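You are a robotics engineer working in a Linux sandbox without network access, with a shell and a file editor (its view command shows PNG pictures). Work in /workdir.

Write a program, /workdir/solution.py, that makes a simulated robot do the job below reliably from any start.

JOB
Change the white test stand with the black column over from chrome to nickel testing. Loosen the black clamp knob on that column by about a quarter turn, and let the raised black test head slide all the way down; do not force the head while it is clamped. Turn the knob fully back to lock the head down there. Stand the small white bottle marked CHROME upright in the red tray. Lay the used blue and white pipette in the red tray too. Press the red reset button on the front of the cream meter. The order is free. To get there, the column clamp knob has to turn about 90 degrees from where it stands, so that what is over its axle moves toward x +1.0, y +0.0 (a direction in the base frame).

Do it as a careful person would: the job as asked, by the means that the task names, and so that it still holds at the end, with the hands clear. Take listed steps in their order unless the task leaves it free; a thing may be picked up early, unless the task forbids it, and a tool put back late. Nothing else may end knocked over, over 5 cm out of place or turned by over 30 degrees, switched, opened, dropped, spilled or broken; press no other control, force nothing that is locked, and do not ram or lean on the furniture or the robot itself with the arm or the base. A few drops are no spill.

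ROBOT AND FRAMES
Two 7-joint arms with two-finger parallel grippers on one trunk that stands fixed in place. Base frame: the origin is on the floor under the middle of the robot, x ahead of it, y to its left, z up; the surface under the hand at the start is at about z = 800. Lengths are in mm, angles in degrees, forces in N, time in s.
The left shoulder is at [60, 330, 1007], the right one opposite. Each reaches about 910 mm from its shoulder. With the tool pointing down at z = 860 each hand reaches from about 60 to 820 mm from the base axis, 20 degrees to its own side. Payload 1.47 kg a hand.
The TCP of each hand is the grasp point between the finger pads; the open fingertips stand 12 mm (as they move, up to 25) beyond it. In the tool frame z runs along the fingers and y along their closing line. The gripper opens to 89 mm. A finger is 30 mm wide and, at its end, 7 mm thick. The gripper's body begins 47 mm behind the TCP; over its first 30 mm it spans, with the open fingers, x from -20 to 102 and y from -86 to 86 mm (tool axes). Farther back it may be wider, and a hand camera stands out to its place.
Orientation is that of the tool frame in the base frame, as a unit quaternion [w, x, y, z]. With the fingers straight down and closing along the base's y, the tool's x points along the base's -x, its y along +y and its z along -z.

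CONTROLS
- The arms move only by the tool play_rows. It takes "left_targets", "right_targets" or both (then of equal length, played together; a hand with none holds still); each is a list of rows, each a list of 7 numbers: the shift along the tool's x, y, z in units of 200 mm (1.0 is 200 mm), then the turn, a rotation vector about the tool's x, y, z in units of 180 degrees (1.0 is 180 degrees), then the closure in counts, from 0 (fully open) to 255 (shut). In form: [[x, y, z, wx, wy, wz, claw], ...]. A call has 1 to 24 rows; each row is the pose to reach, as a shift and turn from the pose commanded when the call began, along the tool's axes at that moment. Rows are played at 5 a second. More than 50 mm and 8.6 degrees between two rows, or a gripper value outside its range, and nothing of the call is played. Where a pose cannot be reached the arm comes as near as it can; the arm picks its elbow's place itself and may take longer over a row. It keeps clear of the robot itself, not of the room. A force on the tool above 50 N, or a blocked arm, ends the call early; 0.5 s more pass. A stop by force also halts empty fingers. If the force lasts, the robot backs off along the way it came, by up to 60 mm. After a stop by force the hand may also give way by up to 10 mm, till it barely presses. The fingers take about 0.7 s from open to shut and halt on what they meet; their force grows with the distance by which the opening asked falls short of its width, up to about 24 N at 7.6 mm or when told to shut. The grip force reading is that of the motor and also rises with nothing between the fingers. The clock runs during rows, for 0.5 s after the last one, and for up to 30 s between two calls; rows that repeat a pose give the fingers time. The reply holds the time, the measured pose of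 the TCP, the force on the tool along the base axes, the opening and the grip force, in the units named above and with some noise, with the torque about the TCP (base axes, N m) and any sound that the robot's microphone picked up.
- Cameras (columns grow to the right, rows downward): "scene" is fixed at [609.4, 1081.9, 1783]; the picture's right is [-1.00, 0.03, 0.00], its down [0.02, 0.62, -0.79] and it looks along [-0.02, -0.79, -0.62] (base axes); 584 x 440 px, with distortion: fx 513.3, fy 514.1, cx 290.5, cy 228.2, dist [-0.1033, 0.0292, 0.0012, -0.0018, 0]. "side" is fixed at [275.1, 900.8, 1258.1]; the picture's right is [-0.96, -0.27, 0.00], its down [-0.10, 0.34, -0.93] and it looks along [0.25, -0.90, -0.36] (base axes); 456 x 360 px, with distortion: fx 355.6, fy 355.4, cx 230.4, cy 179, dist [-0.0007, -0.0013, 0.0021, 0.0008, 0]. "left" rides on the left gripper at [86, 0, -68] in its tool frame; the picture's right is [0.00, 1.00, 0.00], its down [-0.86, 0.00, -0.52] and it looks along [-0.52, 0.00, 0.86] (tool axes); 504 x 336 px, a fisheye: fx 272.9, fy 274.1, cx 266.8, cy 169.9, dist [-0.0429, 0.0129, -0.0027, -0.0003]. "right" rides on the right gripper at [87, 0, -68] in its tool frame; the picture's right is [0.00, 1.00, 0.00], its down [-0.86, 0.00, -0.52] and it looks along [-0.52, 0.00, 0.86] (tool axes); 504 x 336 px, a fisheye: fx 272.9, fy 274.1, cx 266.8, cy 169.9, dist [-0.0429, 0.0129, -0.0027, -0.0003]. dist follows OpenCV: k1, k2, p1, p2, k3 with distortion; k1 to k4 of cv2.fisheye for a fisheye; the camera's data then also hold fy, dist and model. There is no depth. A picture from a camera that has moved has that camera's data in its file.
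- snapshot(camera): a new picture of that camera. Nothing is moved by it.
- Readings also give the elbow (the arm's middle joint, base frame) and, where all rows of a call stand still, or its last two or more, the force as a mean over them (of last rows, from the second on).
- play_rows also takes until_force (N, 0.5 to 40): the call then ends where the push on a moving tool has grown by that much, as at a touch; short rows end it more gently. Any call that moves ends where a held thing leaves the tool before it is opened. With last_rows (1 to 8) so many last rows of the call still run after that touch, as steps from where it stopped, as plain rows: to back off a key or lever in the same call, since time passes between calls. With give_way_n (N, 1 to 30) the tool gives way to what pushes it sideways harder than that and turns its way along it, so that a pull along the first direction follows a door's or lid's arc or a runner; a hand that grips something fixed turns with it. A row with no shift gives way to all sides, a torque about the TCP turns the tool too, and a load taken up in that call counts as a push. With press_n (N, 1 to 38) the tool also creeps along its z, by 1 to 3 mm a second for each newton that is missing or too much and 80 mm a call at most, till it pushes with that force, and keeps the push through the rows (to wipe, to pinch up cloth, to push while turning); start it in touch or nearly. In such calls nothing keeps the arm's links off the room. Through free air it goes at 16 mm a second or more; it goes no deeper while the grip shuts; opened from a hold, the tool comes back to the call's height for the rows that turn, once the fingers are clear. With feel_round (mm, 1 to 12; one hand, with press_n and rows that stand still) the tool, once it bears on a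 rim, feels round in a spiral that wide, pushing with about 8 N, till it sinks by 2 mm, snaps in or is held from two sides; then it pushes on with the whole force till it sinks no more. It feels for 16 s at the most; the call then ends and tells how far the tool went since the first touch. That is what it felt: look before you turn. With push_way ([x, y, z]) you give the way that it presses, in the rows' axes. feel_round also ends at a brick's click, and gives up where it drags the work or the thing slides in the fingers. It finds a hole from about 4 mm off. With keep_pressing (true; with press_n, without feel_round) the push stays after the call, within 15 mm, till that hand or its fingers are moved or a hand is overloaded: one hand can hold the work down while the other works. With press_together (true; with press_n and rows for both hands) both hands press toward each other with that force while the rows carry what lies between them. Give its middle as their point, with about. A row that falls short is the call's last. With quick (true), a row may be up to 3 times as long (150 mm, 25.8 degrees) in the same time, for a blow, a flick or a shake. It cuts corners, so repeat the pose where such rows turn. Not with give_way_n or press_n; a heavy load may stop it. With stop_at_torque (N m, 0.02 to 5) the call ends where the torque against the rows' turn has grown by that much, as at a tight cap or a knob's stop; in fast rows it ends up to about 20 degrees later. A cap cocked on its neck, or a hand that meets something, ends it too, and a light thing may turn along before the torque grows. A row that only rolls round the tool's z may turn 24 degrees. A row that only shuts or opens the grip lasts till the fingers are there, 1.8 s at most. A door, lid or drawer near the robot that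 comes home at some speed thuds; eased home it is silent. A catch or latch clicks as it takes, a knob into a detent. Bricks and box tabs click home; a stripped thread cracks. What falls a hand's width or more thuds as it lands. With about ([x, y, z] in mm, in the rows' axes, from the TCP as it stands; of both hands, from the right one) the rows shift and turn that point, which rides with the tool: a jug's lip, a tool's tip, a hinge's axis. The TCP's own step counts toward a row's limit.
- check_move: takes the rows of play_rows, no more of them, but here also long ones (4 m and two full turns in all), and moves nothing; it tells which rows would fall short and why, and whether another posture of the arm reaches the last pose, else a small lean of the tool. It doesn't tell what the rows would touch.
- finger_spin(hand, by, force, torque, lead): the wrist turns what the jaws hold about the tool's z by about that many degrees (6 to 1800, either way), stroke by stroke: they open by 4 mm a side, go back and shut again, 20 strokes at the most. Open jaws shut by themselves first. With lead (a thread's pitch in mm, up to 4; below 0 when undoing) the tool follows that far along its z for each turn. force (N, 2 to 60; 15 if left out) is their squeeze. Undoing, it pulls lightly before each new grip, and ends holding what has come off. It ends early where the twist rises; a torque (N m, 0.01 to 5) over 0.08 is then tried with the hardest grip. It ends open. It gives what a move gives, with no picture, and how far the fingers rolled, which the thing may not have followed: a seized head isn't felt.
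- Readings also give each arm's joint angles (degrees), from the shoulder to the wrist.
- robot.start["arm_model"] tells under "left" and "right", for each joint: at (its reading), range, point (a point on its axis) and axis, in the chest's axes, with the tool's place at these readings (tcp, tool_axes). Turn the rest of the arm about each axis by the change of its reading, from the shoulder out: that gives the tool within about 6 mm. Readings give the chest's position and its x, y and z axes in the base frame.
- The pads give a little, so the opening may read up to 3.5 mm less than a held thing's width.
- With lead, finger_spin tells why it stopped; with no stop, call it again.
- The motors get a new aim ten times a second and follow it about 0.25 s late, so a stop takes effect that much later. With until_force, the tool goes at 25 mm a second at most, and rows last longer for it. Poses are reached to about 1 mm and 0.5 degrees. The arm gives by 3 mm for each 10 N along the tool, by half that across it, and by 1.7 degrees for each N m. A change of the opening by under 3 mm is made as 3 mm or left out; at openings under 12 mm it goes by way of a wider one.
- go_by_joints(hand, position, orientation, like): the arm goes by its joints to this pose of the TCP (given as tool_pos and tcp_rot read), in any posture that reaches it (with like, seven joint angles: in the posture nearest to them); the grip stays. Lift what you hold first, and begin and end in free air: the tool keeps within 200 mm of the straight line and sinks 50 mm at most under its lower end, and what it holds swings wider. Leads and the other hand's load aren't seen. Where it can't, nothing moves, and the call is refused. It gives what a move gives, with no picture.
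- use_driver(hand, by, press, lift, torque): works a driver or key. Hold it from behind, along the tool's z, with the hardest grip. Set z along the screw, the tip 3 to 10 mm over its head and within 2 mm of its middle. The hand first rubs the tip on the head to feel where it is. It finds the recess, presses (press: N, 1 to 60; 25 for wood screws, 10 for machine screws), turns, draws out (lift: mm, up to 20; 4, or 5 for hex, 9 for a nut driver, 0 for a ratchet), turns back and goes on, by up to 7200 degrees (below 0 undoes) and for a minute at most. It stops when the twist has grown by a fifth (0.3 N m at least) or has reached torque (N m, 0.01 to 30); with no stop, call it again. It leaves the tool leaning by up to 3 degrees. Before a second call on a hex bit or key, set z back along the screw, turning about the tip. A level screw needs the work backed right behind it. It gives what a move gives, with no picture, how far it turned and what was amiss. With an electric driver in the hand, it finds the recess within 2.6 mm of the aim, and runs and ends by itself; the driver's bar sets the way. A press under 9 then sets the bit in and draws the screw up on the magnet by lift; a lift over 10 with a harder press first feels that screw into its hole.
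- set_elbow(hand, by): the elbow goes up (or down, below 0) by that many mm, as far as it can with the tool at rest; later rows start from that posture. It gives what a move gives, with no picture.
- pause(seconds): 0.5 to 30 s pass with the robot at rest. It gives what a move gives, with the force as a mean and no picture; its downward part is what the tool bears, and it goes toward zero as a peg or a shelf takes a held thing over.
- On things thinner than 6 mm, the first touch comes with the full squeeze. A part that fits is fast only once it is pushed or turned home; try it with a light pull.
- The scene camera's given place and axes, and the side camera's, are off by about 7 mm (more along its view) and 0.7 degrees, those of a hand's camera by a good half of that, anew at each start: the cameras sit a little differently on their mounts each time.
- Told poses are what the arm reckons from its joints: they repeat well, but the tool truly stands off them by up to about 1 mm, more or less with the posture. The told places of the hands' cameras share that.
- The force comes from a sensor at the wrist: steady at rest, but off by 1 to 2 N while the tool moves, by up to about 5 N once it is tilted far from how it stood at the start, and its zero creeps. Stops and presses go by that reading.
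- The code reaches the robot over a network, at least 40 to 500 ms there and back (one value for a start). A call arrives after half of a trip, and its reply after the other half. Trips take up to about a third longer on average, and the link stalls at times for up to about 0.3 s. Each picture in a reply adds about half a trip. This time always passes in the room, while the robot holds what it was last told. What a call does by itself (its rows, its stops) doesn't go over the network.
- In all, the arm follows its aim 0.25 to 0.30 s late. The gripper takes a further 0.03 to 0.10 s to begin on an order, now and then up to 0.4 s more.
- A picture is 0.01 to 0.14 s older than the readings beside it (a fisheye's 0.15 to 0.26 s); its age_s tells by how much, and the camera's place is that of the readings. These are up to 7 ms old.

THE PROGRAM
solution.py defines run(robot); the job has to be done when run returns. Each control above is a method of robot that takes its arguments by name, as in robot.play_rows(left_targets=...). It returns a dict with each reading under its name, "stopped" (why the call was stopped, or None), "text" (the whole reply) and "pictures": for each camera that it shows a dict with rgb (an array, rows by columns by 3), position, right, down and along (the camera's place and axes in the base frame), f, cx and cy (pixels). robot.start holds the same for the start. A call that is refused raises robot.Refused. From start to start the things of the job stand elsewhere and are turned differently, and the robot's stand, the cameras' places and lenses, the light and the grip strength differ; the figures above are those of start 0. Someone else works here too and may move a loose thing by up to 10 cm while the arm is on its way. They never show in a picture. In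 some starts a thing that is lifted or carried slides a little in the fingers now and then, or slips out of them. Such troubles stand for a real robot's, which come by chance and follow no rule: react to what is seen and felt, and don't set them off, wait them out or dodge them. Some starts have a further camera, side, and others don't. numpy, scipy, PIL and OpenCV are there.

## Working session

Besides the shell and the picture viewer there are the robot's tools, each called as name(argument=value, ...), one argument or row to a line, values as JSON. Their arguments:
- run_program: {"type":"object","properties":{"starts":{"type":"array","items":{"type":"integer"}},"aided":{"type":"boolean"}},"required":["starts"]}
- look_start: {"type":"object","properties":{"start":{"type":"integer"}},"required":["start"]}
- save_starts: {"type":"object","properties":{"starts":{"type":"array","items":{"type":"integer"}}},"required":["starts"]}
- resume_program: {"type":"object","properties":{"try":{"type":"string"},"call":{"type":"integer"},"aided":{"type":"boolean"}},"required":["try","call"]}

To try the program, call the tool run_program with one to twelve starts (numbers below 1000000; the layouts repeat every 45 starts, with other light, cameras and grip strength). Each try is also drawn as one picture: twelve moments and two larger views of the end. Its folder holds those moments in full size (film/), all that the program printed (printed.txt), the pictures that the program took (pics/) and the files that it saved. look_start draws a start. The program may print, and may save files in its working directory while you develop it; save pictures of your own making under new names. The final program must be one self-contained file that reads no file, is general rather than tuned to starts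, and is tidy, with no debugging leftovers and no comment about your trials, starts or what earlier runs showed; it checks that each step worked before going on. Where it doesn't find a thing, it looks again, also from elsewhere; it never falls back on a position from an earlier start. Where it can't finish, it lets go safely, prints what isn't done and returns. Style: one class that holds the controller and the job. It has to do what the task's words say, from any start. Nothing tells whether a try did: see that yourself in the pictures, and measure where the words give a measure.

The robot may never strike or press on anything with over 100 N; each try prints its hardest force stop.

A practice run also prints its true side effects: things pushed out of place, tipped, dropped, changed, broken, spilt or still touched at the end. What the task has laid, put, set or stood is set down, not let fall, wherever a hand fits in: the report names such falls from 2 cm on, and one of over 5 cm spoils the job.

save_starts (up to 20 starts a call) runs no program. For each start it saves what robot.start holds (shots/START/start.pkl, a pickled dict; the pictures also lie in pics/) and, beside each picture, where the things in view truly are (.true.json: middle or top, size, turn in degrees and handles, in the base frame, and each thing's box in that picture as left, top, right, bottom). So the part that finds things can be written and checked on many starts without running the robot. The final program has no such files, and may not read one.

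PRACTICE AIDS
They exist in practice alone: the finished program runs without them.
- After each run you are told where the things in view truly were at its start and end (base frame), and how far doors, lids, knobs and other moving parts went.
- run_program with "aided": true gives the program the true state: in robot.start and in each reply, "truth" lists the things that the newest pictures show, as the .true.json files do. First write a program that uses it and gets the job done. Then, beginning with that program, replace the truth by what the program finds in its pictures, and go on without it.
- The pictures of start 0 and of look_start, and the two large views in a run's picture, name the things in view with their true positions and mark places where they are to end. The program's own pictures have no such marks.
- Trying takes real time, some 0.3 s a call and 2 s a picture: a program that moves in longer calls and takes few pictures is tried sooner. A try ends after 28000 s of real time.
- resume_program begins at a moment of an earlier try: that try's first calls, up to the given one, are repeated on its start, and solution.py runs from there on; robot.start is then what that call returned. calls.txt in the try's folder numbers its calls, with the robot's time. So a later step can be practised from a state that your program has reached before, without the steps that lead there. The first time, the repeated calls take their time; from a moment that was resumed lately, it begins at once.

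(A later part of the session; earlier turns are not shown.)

View /workdir/runs/029_start94/film.png

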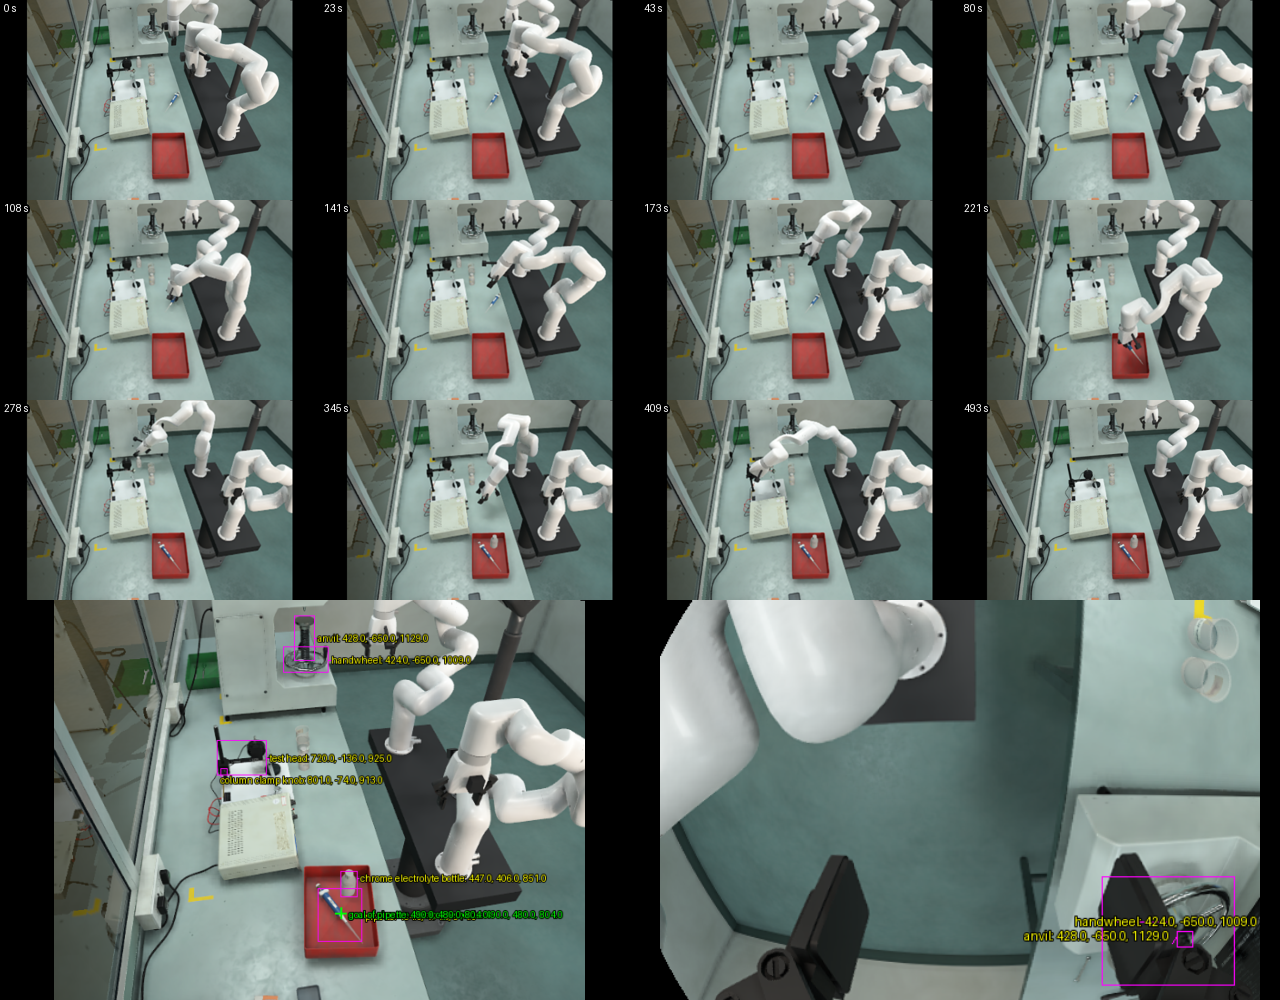

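```bash
cd /workdir && ./mk.sh && awk 'length>120 {print FILENAME": "FNR}' solution.py; python -m pyflakes solution.py 2>&1 | head; cat src/a_geom.py src/b_calib.py
```

```text
1443 solution.py
python3.13: No module named pyflakes
"""Changes the test stand over from chrome to nickel testing.

Everything is found with the two hand cameras, by fitting the known shapes of
the things to the pictures.  Lengths are in mm and angles in degrees; a pose is
a pair (position, rotation matrix) in the base frame.
"""
from collections import Counter
from contextlib import suppress
from itertools import product
from types import SimpleNamespace

import cv2
import numpy as np
from scipy.ndimage import map_coordinates
from scipy.optimize import least_squares
from scipy.spatial.transform import Rotation

HANDS = ("left", "right")
SIDE = {"left": 1.0, "right": -1.0}
X, Y, Z = np.eye(3)
DOWN = np.diag([-1.0, 1.0, -1.0])
BENCH = 800.0
OPEN = 89.0
CAMERA_PLACE = np.array([86.0, 0.0, -68.9])
CAMERA_AXES = np.array([[0.0, -0.856, -0.517], [1.0, 0.0, 0.0], [0.0, -0.517, 0.856]])
USUAL_POSTURE = [23, -27, 0, 112, 0, 95, -67]
LEVEL_POSTURE = [20, 20, 0, 100, -60, 25, -25]
KNOB_IN_HAND = np.array([-7.0, 0.0, 11.0])
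KNOB_WIDTHS = (18, 27)
LIFT = 86.0
UNDERFOOT = ("bench", "small things")


# ---------------------------------------------------------------- geometry

def length(v):
    return np.linalg.norm(v, axis=-1)


def unit(v):
    v = np.asarray(v, float)
    return v / length(v)[..., None]


def turn(axis, degrees):
    """Rotation matrix about a unit axis."""
    return cv2.Rodrigues(np.radians(degrees) * np.asarray(axis, float))[0]


def turn_of(rotation):
    """Rotation vector of a matrix, in degrees."""
    return np.degrees(Rotation.from_matrix(rotation).as_rotvec())


def heading(degrees):
    """Level unit vectors at these azimuths."""
    a = np.radians(degrees)
    return np.stack([np.cos(a), np.sin(a), 0 * a], -1)


def azimuth(v):
    return np.degrees(np.arctan2(v[..., 1], v[..., 0]))


def at_height(point, z):
    return np.array([point[0], point[1], z], float)


def facing(yaw, pitch=0.0):
    """Tool axes: fingers down, then swung forward by pitch, then turned by yaw.

    The camera is behind the fingers, seen along the yaw direction; a pitch
    above zero brings it under them and a pitch below zero over them."""
    return turn(Z, yaw) @ turn(Y, -pitch) @ DOWN


def hub(hand):
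    """The pose in free air from which a hand sets out."""
    return np.array([360, 200 * SIDE[hand], 1150]), facing(90 * SIDE[hand])


def shifted(pose, by):
    return pose[0] + by, pose[1]


def between(start, end, step, swing, long_way=False):
    """Evenly spaced poses after start, up to end."""
    spin = turn_of(start[1].T @ end[1])
    if long_way:
        spin = spin - 360 * unit(spin)
    count = int(max(1, np.ceil(length(end[0] - start[0]) / step), np.ceil(length(spin) / swing)))
    return [(start[0] + (end[0] - start[0]) * f, start[1] @ turn(spin, f))
            for f in np.arange(1, count + 1) / count]


def grid(*axes):
    return np.stack(np.meshgrid(*axes, indexing="ij"), -1).reshape(-1, len(axes))


def block(low, high, origin=(0, 0, 0), yaw=0.0, rounding=0.0):
    """An upright obstacle: middle, half sizes, yaw and a radius added in plan."""
    low, high = np.array(low, float), np.array(high, float)
    return np.r_[origin + turn(Z, yaw) @ (low + high) / 2, (high - low) / 2, yaw, rounding]


def ball_blocks(balls, margin=0.0):
    return [block((0, 0, -r), (0, 0, r), middle, rounding=r + margin) for *middle, r in balls]


def gaps(balls, blocks):
    """Distances between balls (x, y, z, radius) and obstacles."""
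    d = balls[:, None, :3] - blocks[:, :3]
    c, s = heading(blocks[:, 6]).T[:2]
    out = np.abs([c * d[..., 0] + s * d[..., 1], c * d[..., 1] - s * d[..., 0], d[..., 2]])
    out -= blocks[:, 3:6].T[:, None]
    level = np.hypot(*np.maximum(out[:2], 0)) + np.minimum(out[:2].max(0), 0) - blocks[:, 7]
    outside = np.hypot(np.maximum(level, 0), np.maximum(out[2], 0))
    return outside + np.minimum(np.maximum(level, out[2]), 0) - balls[:, 3:]


# ---------------------------------------------------------------- arm model

def arm_model(start, hand):
    model = start["arm_model"][hand]
    origin, axes = np.array(start["chest position"]), np.array(start["chest axes"])
    return SimpleNamespace(
        at=np.array(model["at"]), limits=np.array(model["range"]).T + [[8], [-8]],
        points=origin + np.array(model["point"]) @ axes, axes=unit(np.array(model["axis"]) @ axes),
        tcp=origin + np.array(model["tcp"]) @ axes, tool=(np.array(model["tool_axes"]) @ axes).T)


def forward(arm, joints):
    """Tool pose, and a point on each joint's axis with that axis."""
    rotation, shift = np.eye(3), np.zeros(3)
    points, axes = np.empty((7, 3)), np.empty((7, 3))
    for i, change in enumerate(joints - arm.at):
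        points[i], axes[i] = rotation @ arm.points[i] + shift, rotation @ arm.axes[i]
        step = turn(axes[i], change)
        rotation, shift = step @ rotation, step @ (shift - points[i]) + points[i]
    return (rotation @ arm.tcp + shift, rotation @ arm.tool), points, axes


def inverse(arm, pose, joints, rounds=8):
    """Joint angles near the given ones that reach the pose, or None."""
    for _ in range(rounds):
        (place, rotation), points, axes = forward(arm, joints)
        miss = np.r_[pose[0] - place, 200 * cv2.Rodrigues(pose[1] @ rotation.T)[0].ravel()]
        if length(miss) < 1:
            return joints if 27 < joints[3] and abs(joints[5]) > 10 else None
        jacobian = np.r_[np.cross(axes, place - points).T, 200 * axes.T]
        step = np.degrees(jacobian.T @ np.linalg.solve(jacobian @ jacobian.T + 100 * np.eye(6), miss))
        joints = np.clip(joints + step * min(1, 12 / np.abs(step).max()), *arm.limits)
    return None


def hand_balls(pose, opening, load=()):
    """Balls (x, y, z, radius) that cover the hand and its load."""
    half = opening / 2
    reach = np.sqrt(55 ** 2 - (half - 9) ** 2) - 42
    finger = [(x, half + 4, z + reach, 8) for x in (-8, 8) for z in (3, -12, -28)]
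    finger += [(0, half + 16, reach - 44, 13), (0, 41 + 0.7 * half, 1.9 * reach - 70, 12),
               (0, 27, -72, 28), (0, 22, -110, 38), (-42, 8, -102, 27)]
    balls = np.array([(x, side * y, z, radius) for x, y, z, radius in finger for side in (-1, 1)]
                     + [(0, 0, -150, 40), (0, 0, -195, 42), (0, 0, -247, 45), (88, 0, -70, 24), (60, 0, -100, 14)]
                     + list(load), float)
    return np.c_[pose[0] + balls[:, :3] @ pose[1].T, balls[:, 3]]


def arm_balls(arm, joints, opening, load=()):
    """Balls that cover the hand, its load and the forearm."""
    pose, points, axes = forward(arm, joints)
    wrist, elbow = points[5], points[3]
    back = axes[4] * np.sign(axes[4] @ (elbow - wrist))
    forearm = [(*(wrist + along * back + aside * axes[5]), radius) for along, aside, radius in (
        (0, 0, 46), (0, 58, 44), (60, 60, 42), (120, 45, 42), (180, 5, 46), (260, 0, 50), (340, 0, 55))]
    return np.vstack([hand_balls(pose, opening, load), forearm, [(*elbow, 75)]])


# ---------------------------------------------------------------- cameras

def project(view, points):
    """Pixels (column, row) of points in a fisheye view."""
    local = (points - view.place) @ view.axes
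    aside = np.hypot(local[..., 0], local[..., 1]) + 1e-9
    angle = np.minimum(np.arctan2(aside, local[..., 2]), 1.5)
    radius = angle * np.polyval(view.bend, angle * angle)
    return view.centre + view.focal * local[..., :2] * (radius / aside)[..., None]


def sight_lines(view, pixels):
    flat = (pixels - view.centre) / view.focal
    angle = radius = length(flat) + 1e-9
    for _ in range(8):
        angle = radius / np.polyval(view.bend, angle * angle)
    local = np.concatenate([flat * (np.sin(angle) / radius)[..., None], np.cos(angle)[..., None]], -1)
    return local @ view.axes.T


def sample(image, pixels):
    """Image values at pixels; not a number outside the picture."""
    return map_coordinates(image, [pixels[..., 1], pixels[..., 0]], order=1, cval=np.nan)


def edge_offsets(image, pixels, normals):
    """How far along each normal the image rises most steeply, within 4 pixels, and by how much it rises."""
    steps = np.arange(-4, 4.1, 0.25)
    profile = sample(image, pixels[:, None] + steps[:, None] * normals[:, None])
    rise = np.nan_to_num(np.diff(profile))
    peak = np.maximum(rise - 0.4 * rise.max(1, keepdims=True), 0) + 1e-9
    return peak @ (steps[1:] - 0.125) / peak.sum(1), np.sum(rise * (peak > 1e-9), 1)


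def aiming(camera, direction, roll=0.0):
    """Tool pose that has the camera at this place, looking this way."""
    direction = unit(direction)
    slope = np.degrees(np.arccos(-direction[2]))
    rotation = turn(direction, roll) @ facing(azimuth(direction), slope - 31.1)
    return camera - rotation @ CAMERA_PLACE, rotation


def looking_down(camera):
    """Tool pose that has the camera at this place, looking straight down."""
    rotation = facing(180, -31)
    return camera - rotation @ CAMERA_PLACE, rotation


def mounted(view, mount, tool=None):
    """The view with its camera set on the tool.

    A mount is the camera's shift and turn (three numbers each) from where it is meant to sit."""
    place, rotation = tool or view.tool
    return SimpleNamespace(**{
        **vars(view), "place": place + rotation @ (CAMERA_PLACE + mount[:3]),
        "axes": rotation @ CAMERA_AXES @ turn(mount[3:6], 1)})


def behind_hand(view):
    """Mask of the pixels that show the hand and its load, or lie outside the lens."""
    rows, columns = view.rgb.shape[:2]
    radius = length((grid(np.arange(rows), np.arange(columns))[:, ::-1] - view.centre) / view.focal)
    mask = (radius > 1.04).reshape(rows, columns).astype(np.uint8)
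    mask[-12:] = 1
    half, tip = view.opening / 2, min(25, 14 + 0.3 * (OPEN - view.opening))
    for side in (-1, 1):
        for part in (box((-17, half - 2, -40), (17, half + 11, tip)),
                     box((-20, half - 14, -60), (20, half + 36, tip - 38))):
            corners = project(view, view.tool[0] + (part * (1, side, 1)) @ view.tool[1].T)
            cv2.fillConvexPoly(mask, cv2.convexHull(corners.astype(np.int32)), 1)
    for *middle, radius in view.load:
        place = view.tool[0] + view.tool[1] @ middle
        size = view.focal[0] * (radius + 5) / length(place - view.place)
        cv2.circle(mask, project(view, place).astype(int).tolist(), int(size), 1, -1)
    return mask


def finger_check(views):
    """A first mount from the open fingers' outline, and a function that tells how far a mount misses it."""
    half = 44.45
    strokes = (((-9, half, 10.17), (8, half, 10.17), Z, 8),
               ((-14.13, half, -12), (-14.13, half, 4), -X, 8),
               ((15, half + 2.3, 10.45), (15, half + 4.3, 10.45), Z, 3),
               ((15, half + 7.79, -3), (15, half + 7.79, 7), Y, 6),
               ((15, half + 8.7, -23), (15, half + 8.7, -9), Y, 7))
    points, along, outward = np.array(
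        [np.array([point, unit(np.subtract(end, start)), out]) * (1, side, 1) for side in (-1, 1)
         for start, end, out, count in strokes for point in np.linspace(start, end, count)]).swapaxes(0, 1)
    grey = np.mean([view.rgb.mean(2) for view in views], 0)

    def seen(mount, spots):
        return project(mounted(views[0], mount, (np.zeros(3), np.eye(3))), spots)

    mount = np.zeros(7)
    normal = unit(seen(mount, points + along) - seen(mount, points))[:, ::-1] * (1, -1)
    normal *= np.sign(np.sum(normal * (seen(mount, points + outward) - seen(mount, points)), 1))[:, None]
    shifts = grid(*[np.arange(-14, 14.5)] * 3)
    pixels = seen(mount, points - shifts[:, None])
    smooth = np.log(cv2.GaussianBlur(grey, (0, 0), 1.2) + 10)
    contrast = np.minimum(sample(smooth, pixels + 2 * normal) - sample(smooth, pixels - 2 * normal), 0.6)
    mount[:3] = shifts[np.nansum(contrast, 1).argmax()]
    for _ in range(3):
        offsets, strength = edge_offsets(grey, seen(mount, points), normal)
        edges, clear = seen(mount, points) + normal * offsets[:, None], strength > 15

        def misses(trial):
            """The seventh number of a trial is how much the fingers' edges bloom, in pixels."""
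            apart = np.sum((seen(trial, points) - edges) * normal, 1) + trial[6]
            return np.r_[apart[clear], trial * (0.03, 0.03, 0.03, 0.6, 0.6, 0.6, 0.3)]

        mount = least_squares(misses, mount, loss="soft_l1", f_scale=0.3).x
    return mount, misses


def calibrate(views):
    """Both cameras' mounts, from their fingers and from the spots that the views share."""
    firsts, checks = zip(*[finger_check([view for view in views if view.hand == hand]) for hand in HANDS])

    def cameras(x):
        return [mounted(view, x.reshape(2, -1)[HANDS.index(view.hand)]) for view in views]

    x, spots, pairs = np.concatenate(firsts), [], []
    sift = cv2.SIFT_create(contrastThreshold=0.012)
    for view in cameras(x):
        grey, free = (cv2.resize(image, None, fx=2, fy=2) for image in (
            view.rgb.mean(2).astype(np.uint8), 1 - cv2.dilate(behind_hand(view), np.ones((9, 9)))))
        keys, looks = sift.detectAndCompute(grey, free)
        spots.append((cv2.KeyPoint_convert(keys) / 2 - 0.375, looks))
    for i, j in grid(range(len(views)), range(len(views))):
        if i < j and length(views[i].tool[0] - views[j].tool[0]) > 60:
            found = cv2.BFMatcher().knnMatch(spots[i][1], spots[j][1], k=2)
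            pairs += [(i, j, *spots[i][0][a.queryIdx], *spots[j][0][a.trainIdx])
                      for a, b in found if a.distance < 0.75 * b.distance]
    pairs = np.array(pairs).reshape(-1, 6)
    owners, pixels = pairs[:, :2].astype(int), pairs[:, 2:].reshape(-1, 2, 2)

    def passes(x):
        """How far the two sight lines to each spot pass each other, in pixels."""
        lines, places = np.empty((2, len(pairs), 2, 3))
        for i, view in enumerate(cameras(x)):
            lines[owners == i], places[owners == i] = sight_lines(view, pixels[owners == i]), view.place
        planes = np.cross(unit(places[:, 1:] - places[:, :1]), lines)
        return view.focal[0] * np.sum(planes[:, 0] * lines[:, 1], 1) / np.hypot(*length(planes).T)

    for limit in (8, 3, 1.5):
        good = np.abs(passes(x)) < limit
        x = least_squares(lambda x: np.r_[0.5 * passes(x)[good], checks[0](x[:7]), checks[1](x[7:])],
                          x, loss="soft_l1", f_scale=0.3).x
    return dict(zip(HANDS, x.reshape(2, -1)))
```

```bash
cd /workdir && cat src/c_xlabel.py; grep -n "open(\|import\|print(" solution.py
```

```text
# ---------------------------------------------------------------- reading a bottle's label

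DOTS = 4.0
ROUND = np.arange(-276, 276) / DOTS
UP = np.arange(52 * DOTS, 16 * DOTS, -1) / DOTS
LETTER_WIDTHS = dict(zip("ABCEFGHIKLMNORSTUY12o. ", (
    72, 67, 72, 67, 61, 78, 78, 39, 78, 67, 94, 72, 78, 72, 56, 67, 72, 72, 50, 50, 50, 25, 25)))
COMMON_LINES = (("ELECTROLYTE SOLUTION", 59, 44.7, 3.1), ("IONBURY REAGENTS", 57, 30.2, 3.7),
                ("IRRITANT", 28.6, 23.5, 3.9))
METAL_LINES = {"chrome": ("No. 1 FOR CHROME", 42.6, 38.7, 3.0), "nickel": ("No. 2 FOR NICKEL", 42.6, 38.7, 3.2)}


def ink(image):
    """Keeps the detail that has the size of the letters' strokes."""
    image = image.astype(np.float32)
    return cv2.GaussianBlur(image, (0, 0), 0.3 * DOTS) - cv2.GaussianBlur(image, (0, 0), 1.5 * DOTS)


def lettering(*lines):
    """The unrolled label with these lines (text, width, height on the bottle, height of the letters)."""
    sheet = np.zeros((len(UP), len(ROUND)), np.float32)
    for text, width, z, size in lines:
        marks = np.cumsum([0] + [LETTER_WIDTHS[letter] for letter in text])
        marks = np.rint((width * (marks / marks[-1] - 0.5) - ROUND[0]) * DOTS).astype(int)
        top, rows = round((UP[0] - z - size / 2) * DOTS), round(size * DOTS)
        for letter, left, right in zip(text, marks, marks[1:]):
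            if letter.isupper():
                glyph = cv2.putText(np.zeros((90, 90), np.uint8), letter, (10, 70), cv2.FONT_HERSHEY_TRIPLEX, 2, 255, 4)
                x, y, w, h = cv2.boundingRect(glyph)
                sheet[top:top + rows, left:right - 1] = cv2.resize(
                    glyph[y:y + h, x:x + w], (right - 1 - left, rows), interpolation=cv2.INTER_AREA)
    return sheet


def read_label(view, site):
    """Which metal the bottle's label names, if that can be read, and the azimuth of that word, if the label shows."""
    toward = azimuth(view.place - site[:3])
    around = ROUND[np.abs(ROUND) < 19]
    skin = site[:3] + 22 * heading(toward + np.degrees(around / 22)) + UP[:, None, None] * Z
    seen = ink(-np.nan_to_num(sample(np.log(view.rgb.mean(2) + 6), project(view, skin))))
    seen = np.clip(seen, *np.percentile(seen, (2, 98))).astype(np.float32)
    common = np.pad(ink(lettering(*COMMON_LINES)), ((12, 12), (0, 0)))
    match = cv2.matchTemplate(common, seen, cv2.TM_CCORR)
    match /= length(seen.ravel()) * np.sqrt(cv2.matchTemplate(common ** 2, np.ones_like(seen), cv2.TM_CCORR) + 2e6)
    row, column = np.unravel_index(match.argmax(), match.shape)
    middle = ROUND[column + len(around) // 2]
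    rows = np.flatnonzero(np.abs(UP - 38.7) < 2.8)
    columns = np.flatnonzero((ROUND > -1) & (ROUND < 22) & (np.abs(ROUND - middle) < 17))
    scores = {}
    if len(columns) > 14 * DOTS:
        for metal, line in METAL_LINES.items():
            word = ink(lettering(line))[np.ix_(rows, columns)]
            near = seen[max(0, rows[0] + 12 - row - 3):rows[-1] + 12 - row + 4,
                        columns[0] - column - 4:columns[-1] - column + 5]
            scores[metal] = cv2.matchTemplate(near, word, cv2.TM_CCOEFF_NORMED).max()
    word_at = toward + np.degrees((10.5 - middle) / 22)
    if match.max() < 0.33:
        return None, None
    if scores and max(scores.values()) > max(0.55, min(scores.values()) + 0.15):
        return max(scores, key=scores.get), word_at
    return None, word_at


7:from collections import Counter
8:from contextlib import suppress
9:from itertools import product
10:from types import SimpleNamespace
12:import cv2
13:import numpy as np
14:from scipy.ndimage import map_coordinates
15:from scipy.optimize import least_squares
16:from scipy.spatial.transform import Rotation
1404:            print(f"The {hand} hand is not back at rest: {trouble}")
1413:                print(f"Could not {step} yet: {trouble}")
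1436:            print(f"Giving up: {trouble}")
1439:        print("Not done: " + "; ".join(steps) if steps else "The changeover is done.")
```

```bash
cd /workdir && grep -rl "reset button slides" runs 2>/dev/null | head; grep -h -i "click" runs/029_start9*/events.txt | head -12; ls runs | tail -12; python - <<'E'
import ast,re
s=open('solution.py').read(); t=ast.parse(s)
names=[n.name for n in ast.walk(t) if isinstance(n,(ast.FunctionDef,ast.ClassDef))]+[x.id for n in t.body if isinstance(n,ast.Assign) for x in ast.walk(n.targets[0]) if isinstance(x,ast.Name)]
print([n for n in set(names) if len(re.findall(r'\b'+n+r'\b',s))<2])
E
```

```text
 240.6  15.0   play press_reset r 1 [596.   -5.4 871.4] F [-2.9  1.   0.4] w 0.0   ['heard: click']
 204.6  14.5   play press_reset r 1 [596.7  92.9 869.9] F [-2.6  0.3 -0.2] w 0.0   ['heard: click']
 323.3  12.8   play press_reset r 1 [547.5  -5.8 871.7] F [-2.8  0.3  0.2] w 0.0   ['heard: click']
 218.5  13.4   play press_reset r 1 [596.9  -6.8 871.3] F [-1.9 -0.3  0. ] w 0.0   ['heard: click']
 363.4  14.4   play press_reset r 1 [546.6  94.4 872.5] F [-1.9  0.5  0.2] w 0.0   ['heard: click']
 255.8  13.3   play press_reset r 1 [547.2  44.  870.9] F [-2.6 -0.8 -0.2] w 0.0   ['heard: click']
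 234.1  12.0   play press_reset r 1 [547.6  43.5 871.4] F [-2.8  0.   0.2] w 0.0   ['heard: click']
 235.9  13.3   play press_reset r 1 [597.5  -5.9 872.7] F [-2.9  0.7 -0.5] w 0.0   ['heard: click']
 224.3  12.8   play press_reset r 1 [497.6  43.2 872.4] F [-3.7  0.8  1.1] w 0.0   ['heard: click']
 213.4  12.1   play press_reset r 1 [497.2  -5.8 871.8] F [-2.3  0.8  0.3] w 0.0   ['heard: click']
028_start87
028_start88
029_start90
029_start91
029_start92
029_start93
029_start94
029_start95
029_start96
029_start97
029_start98
029_start99
['__init__']
```

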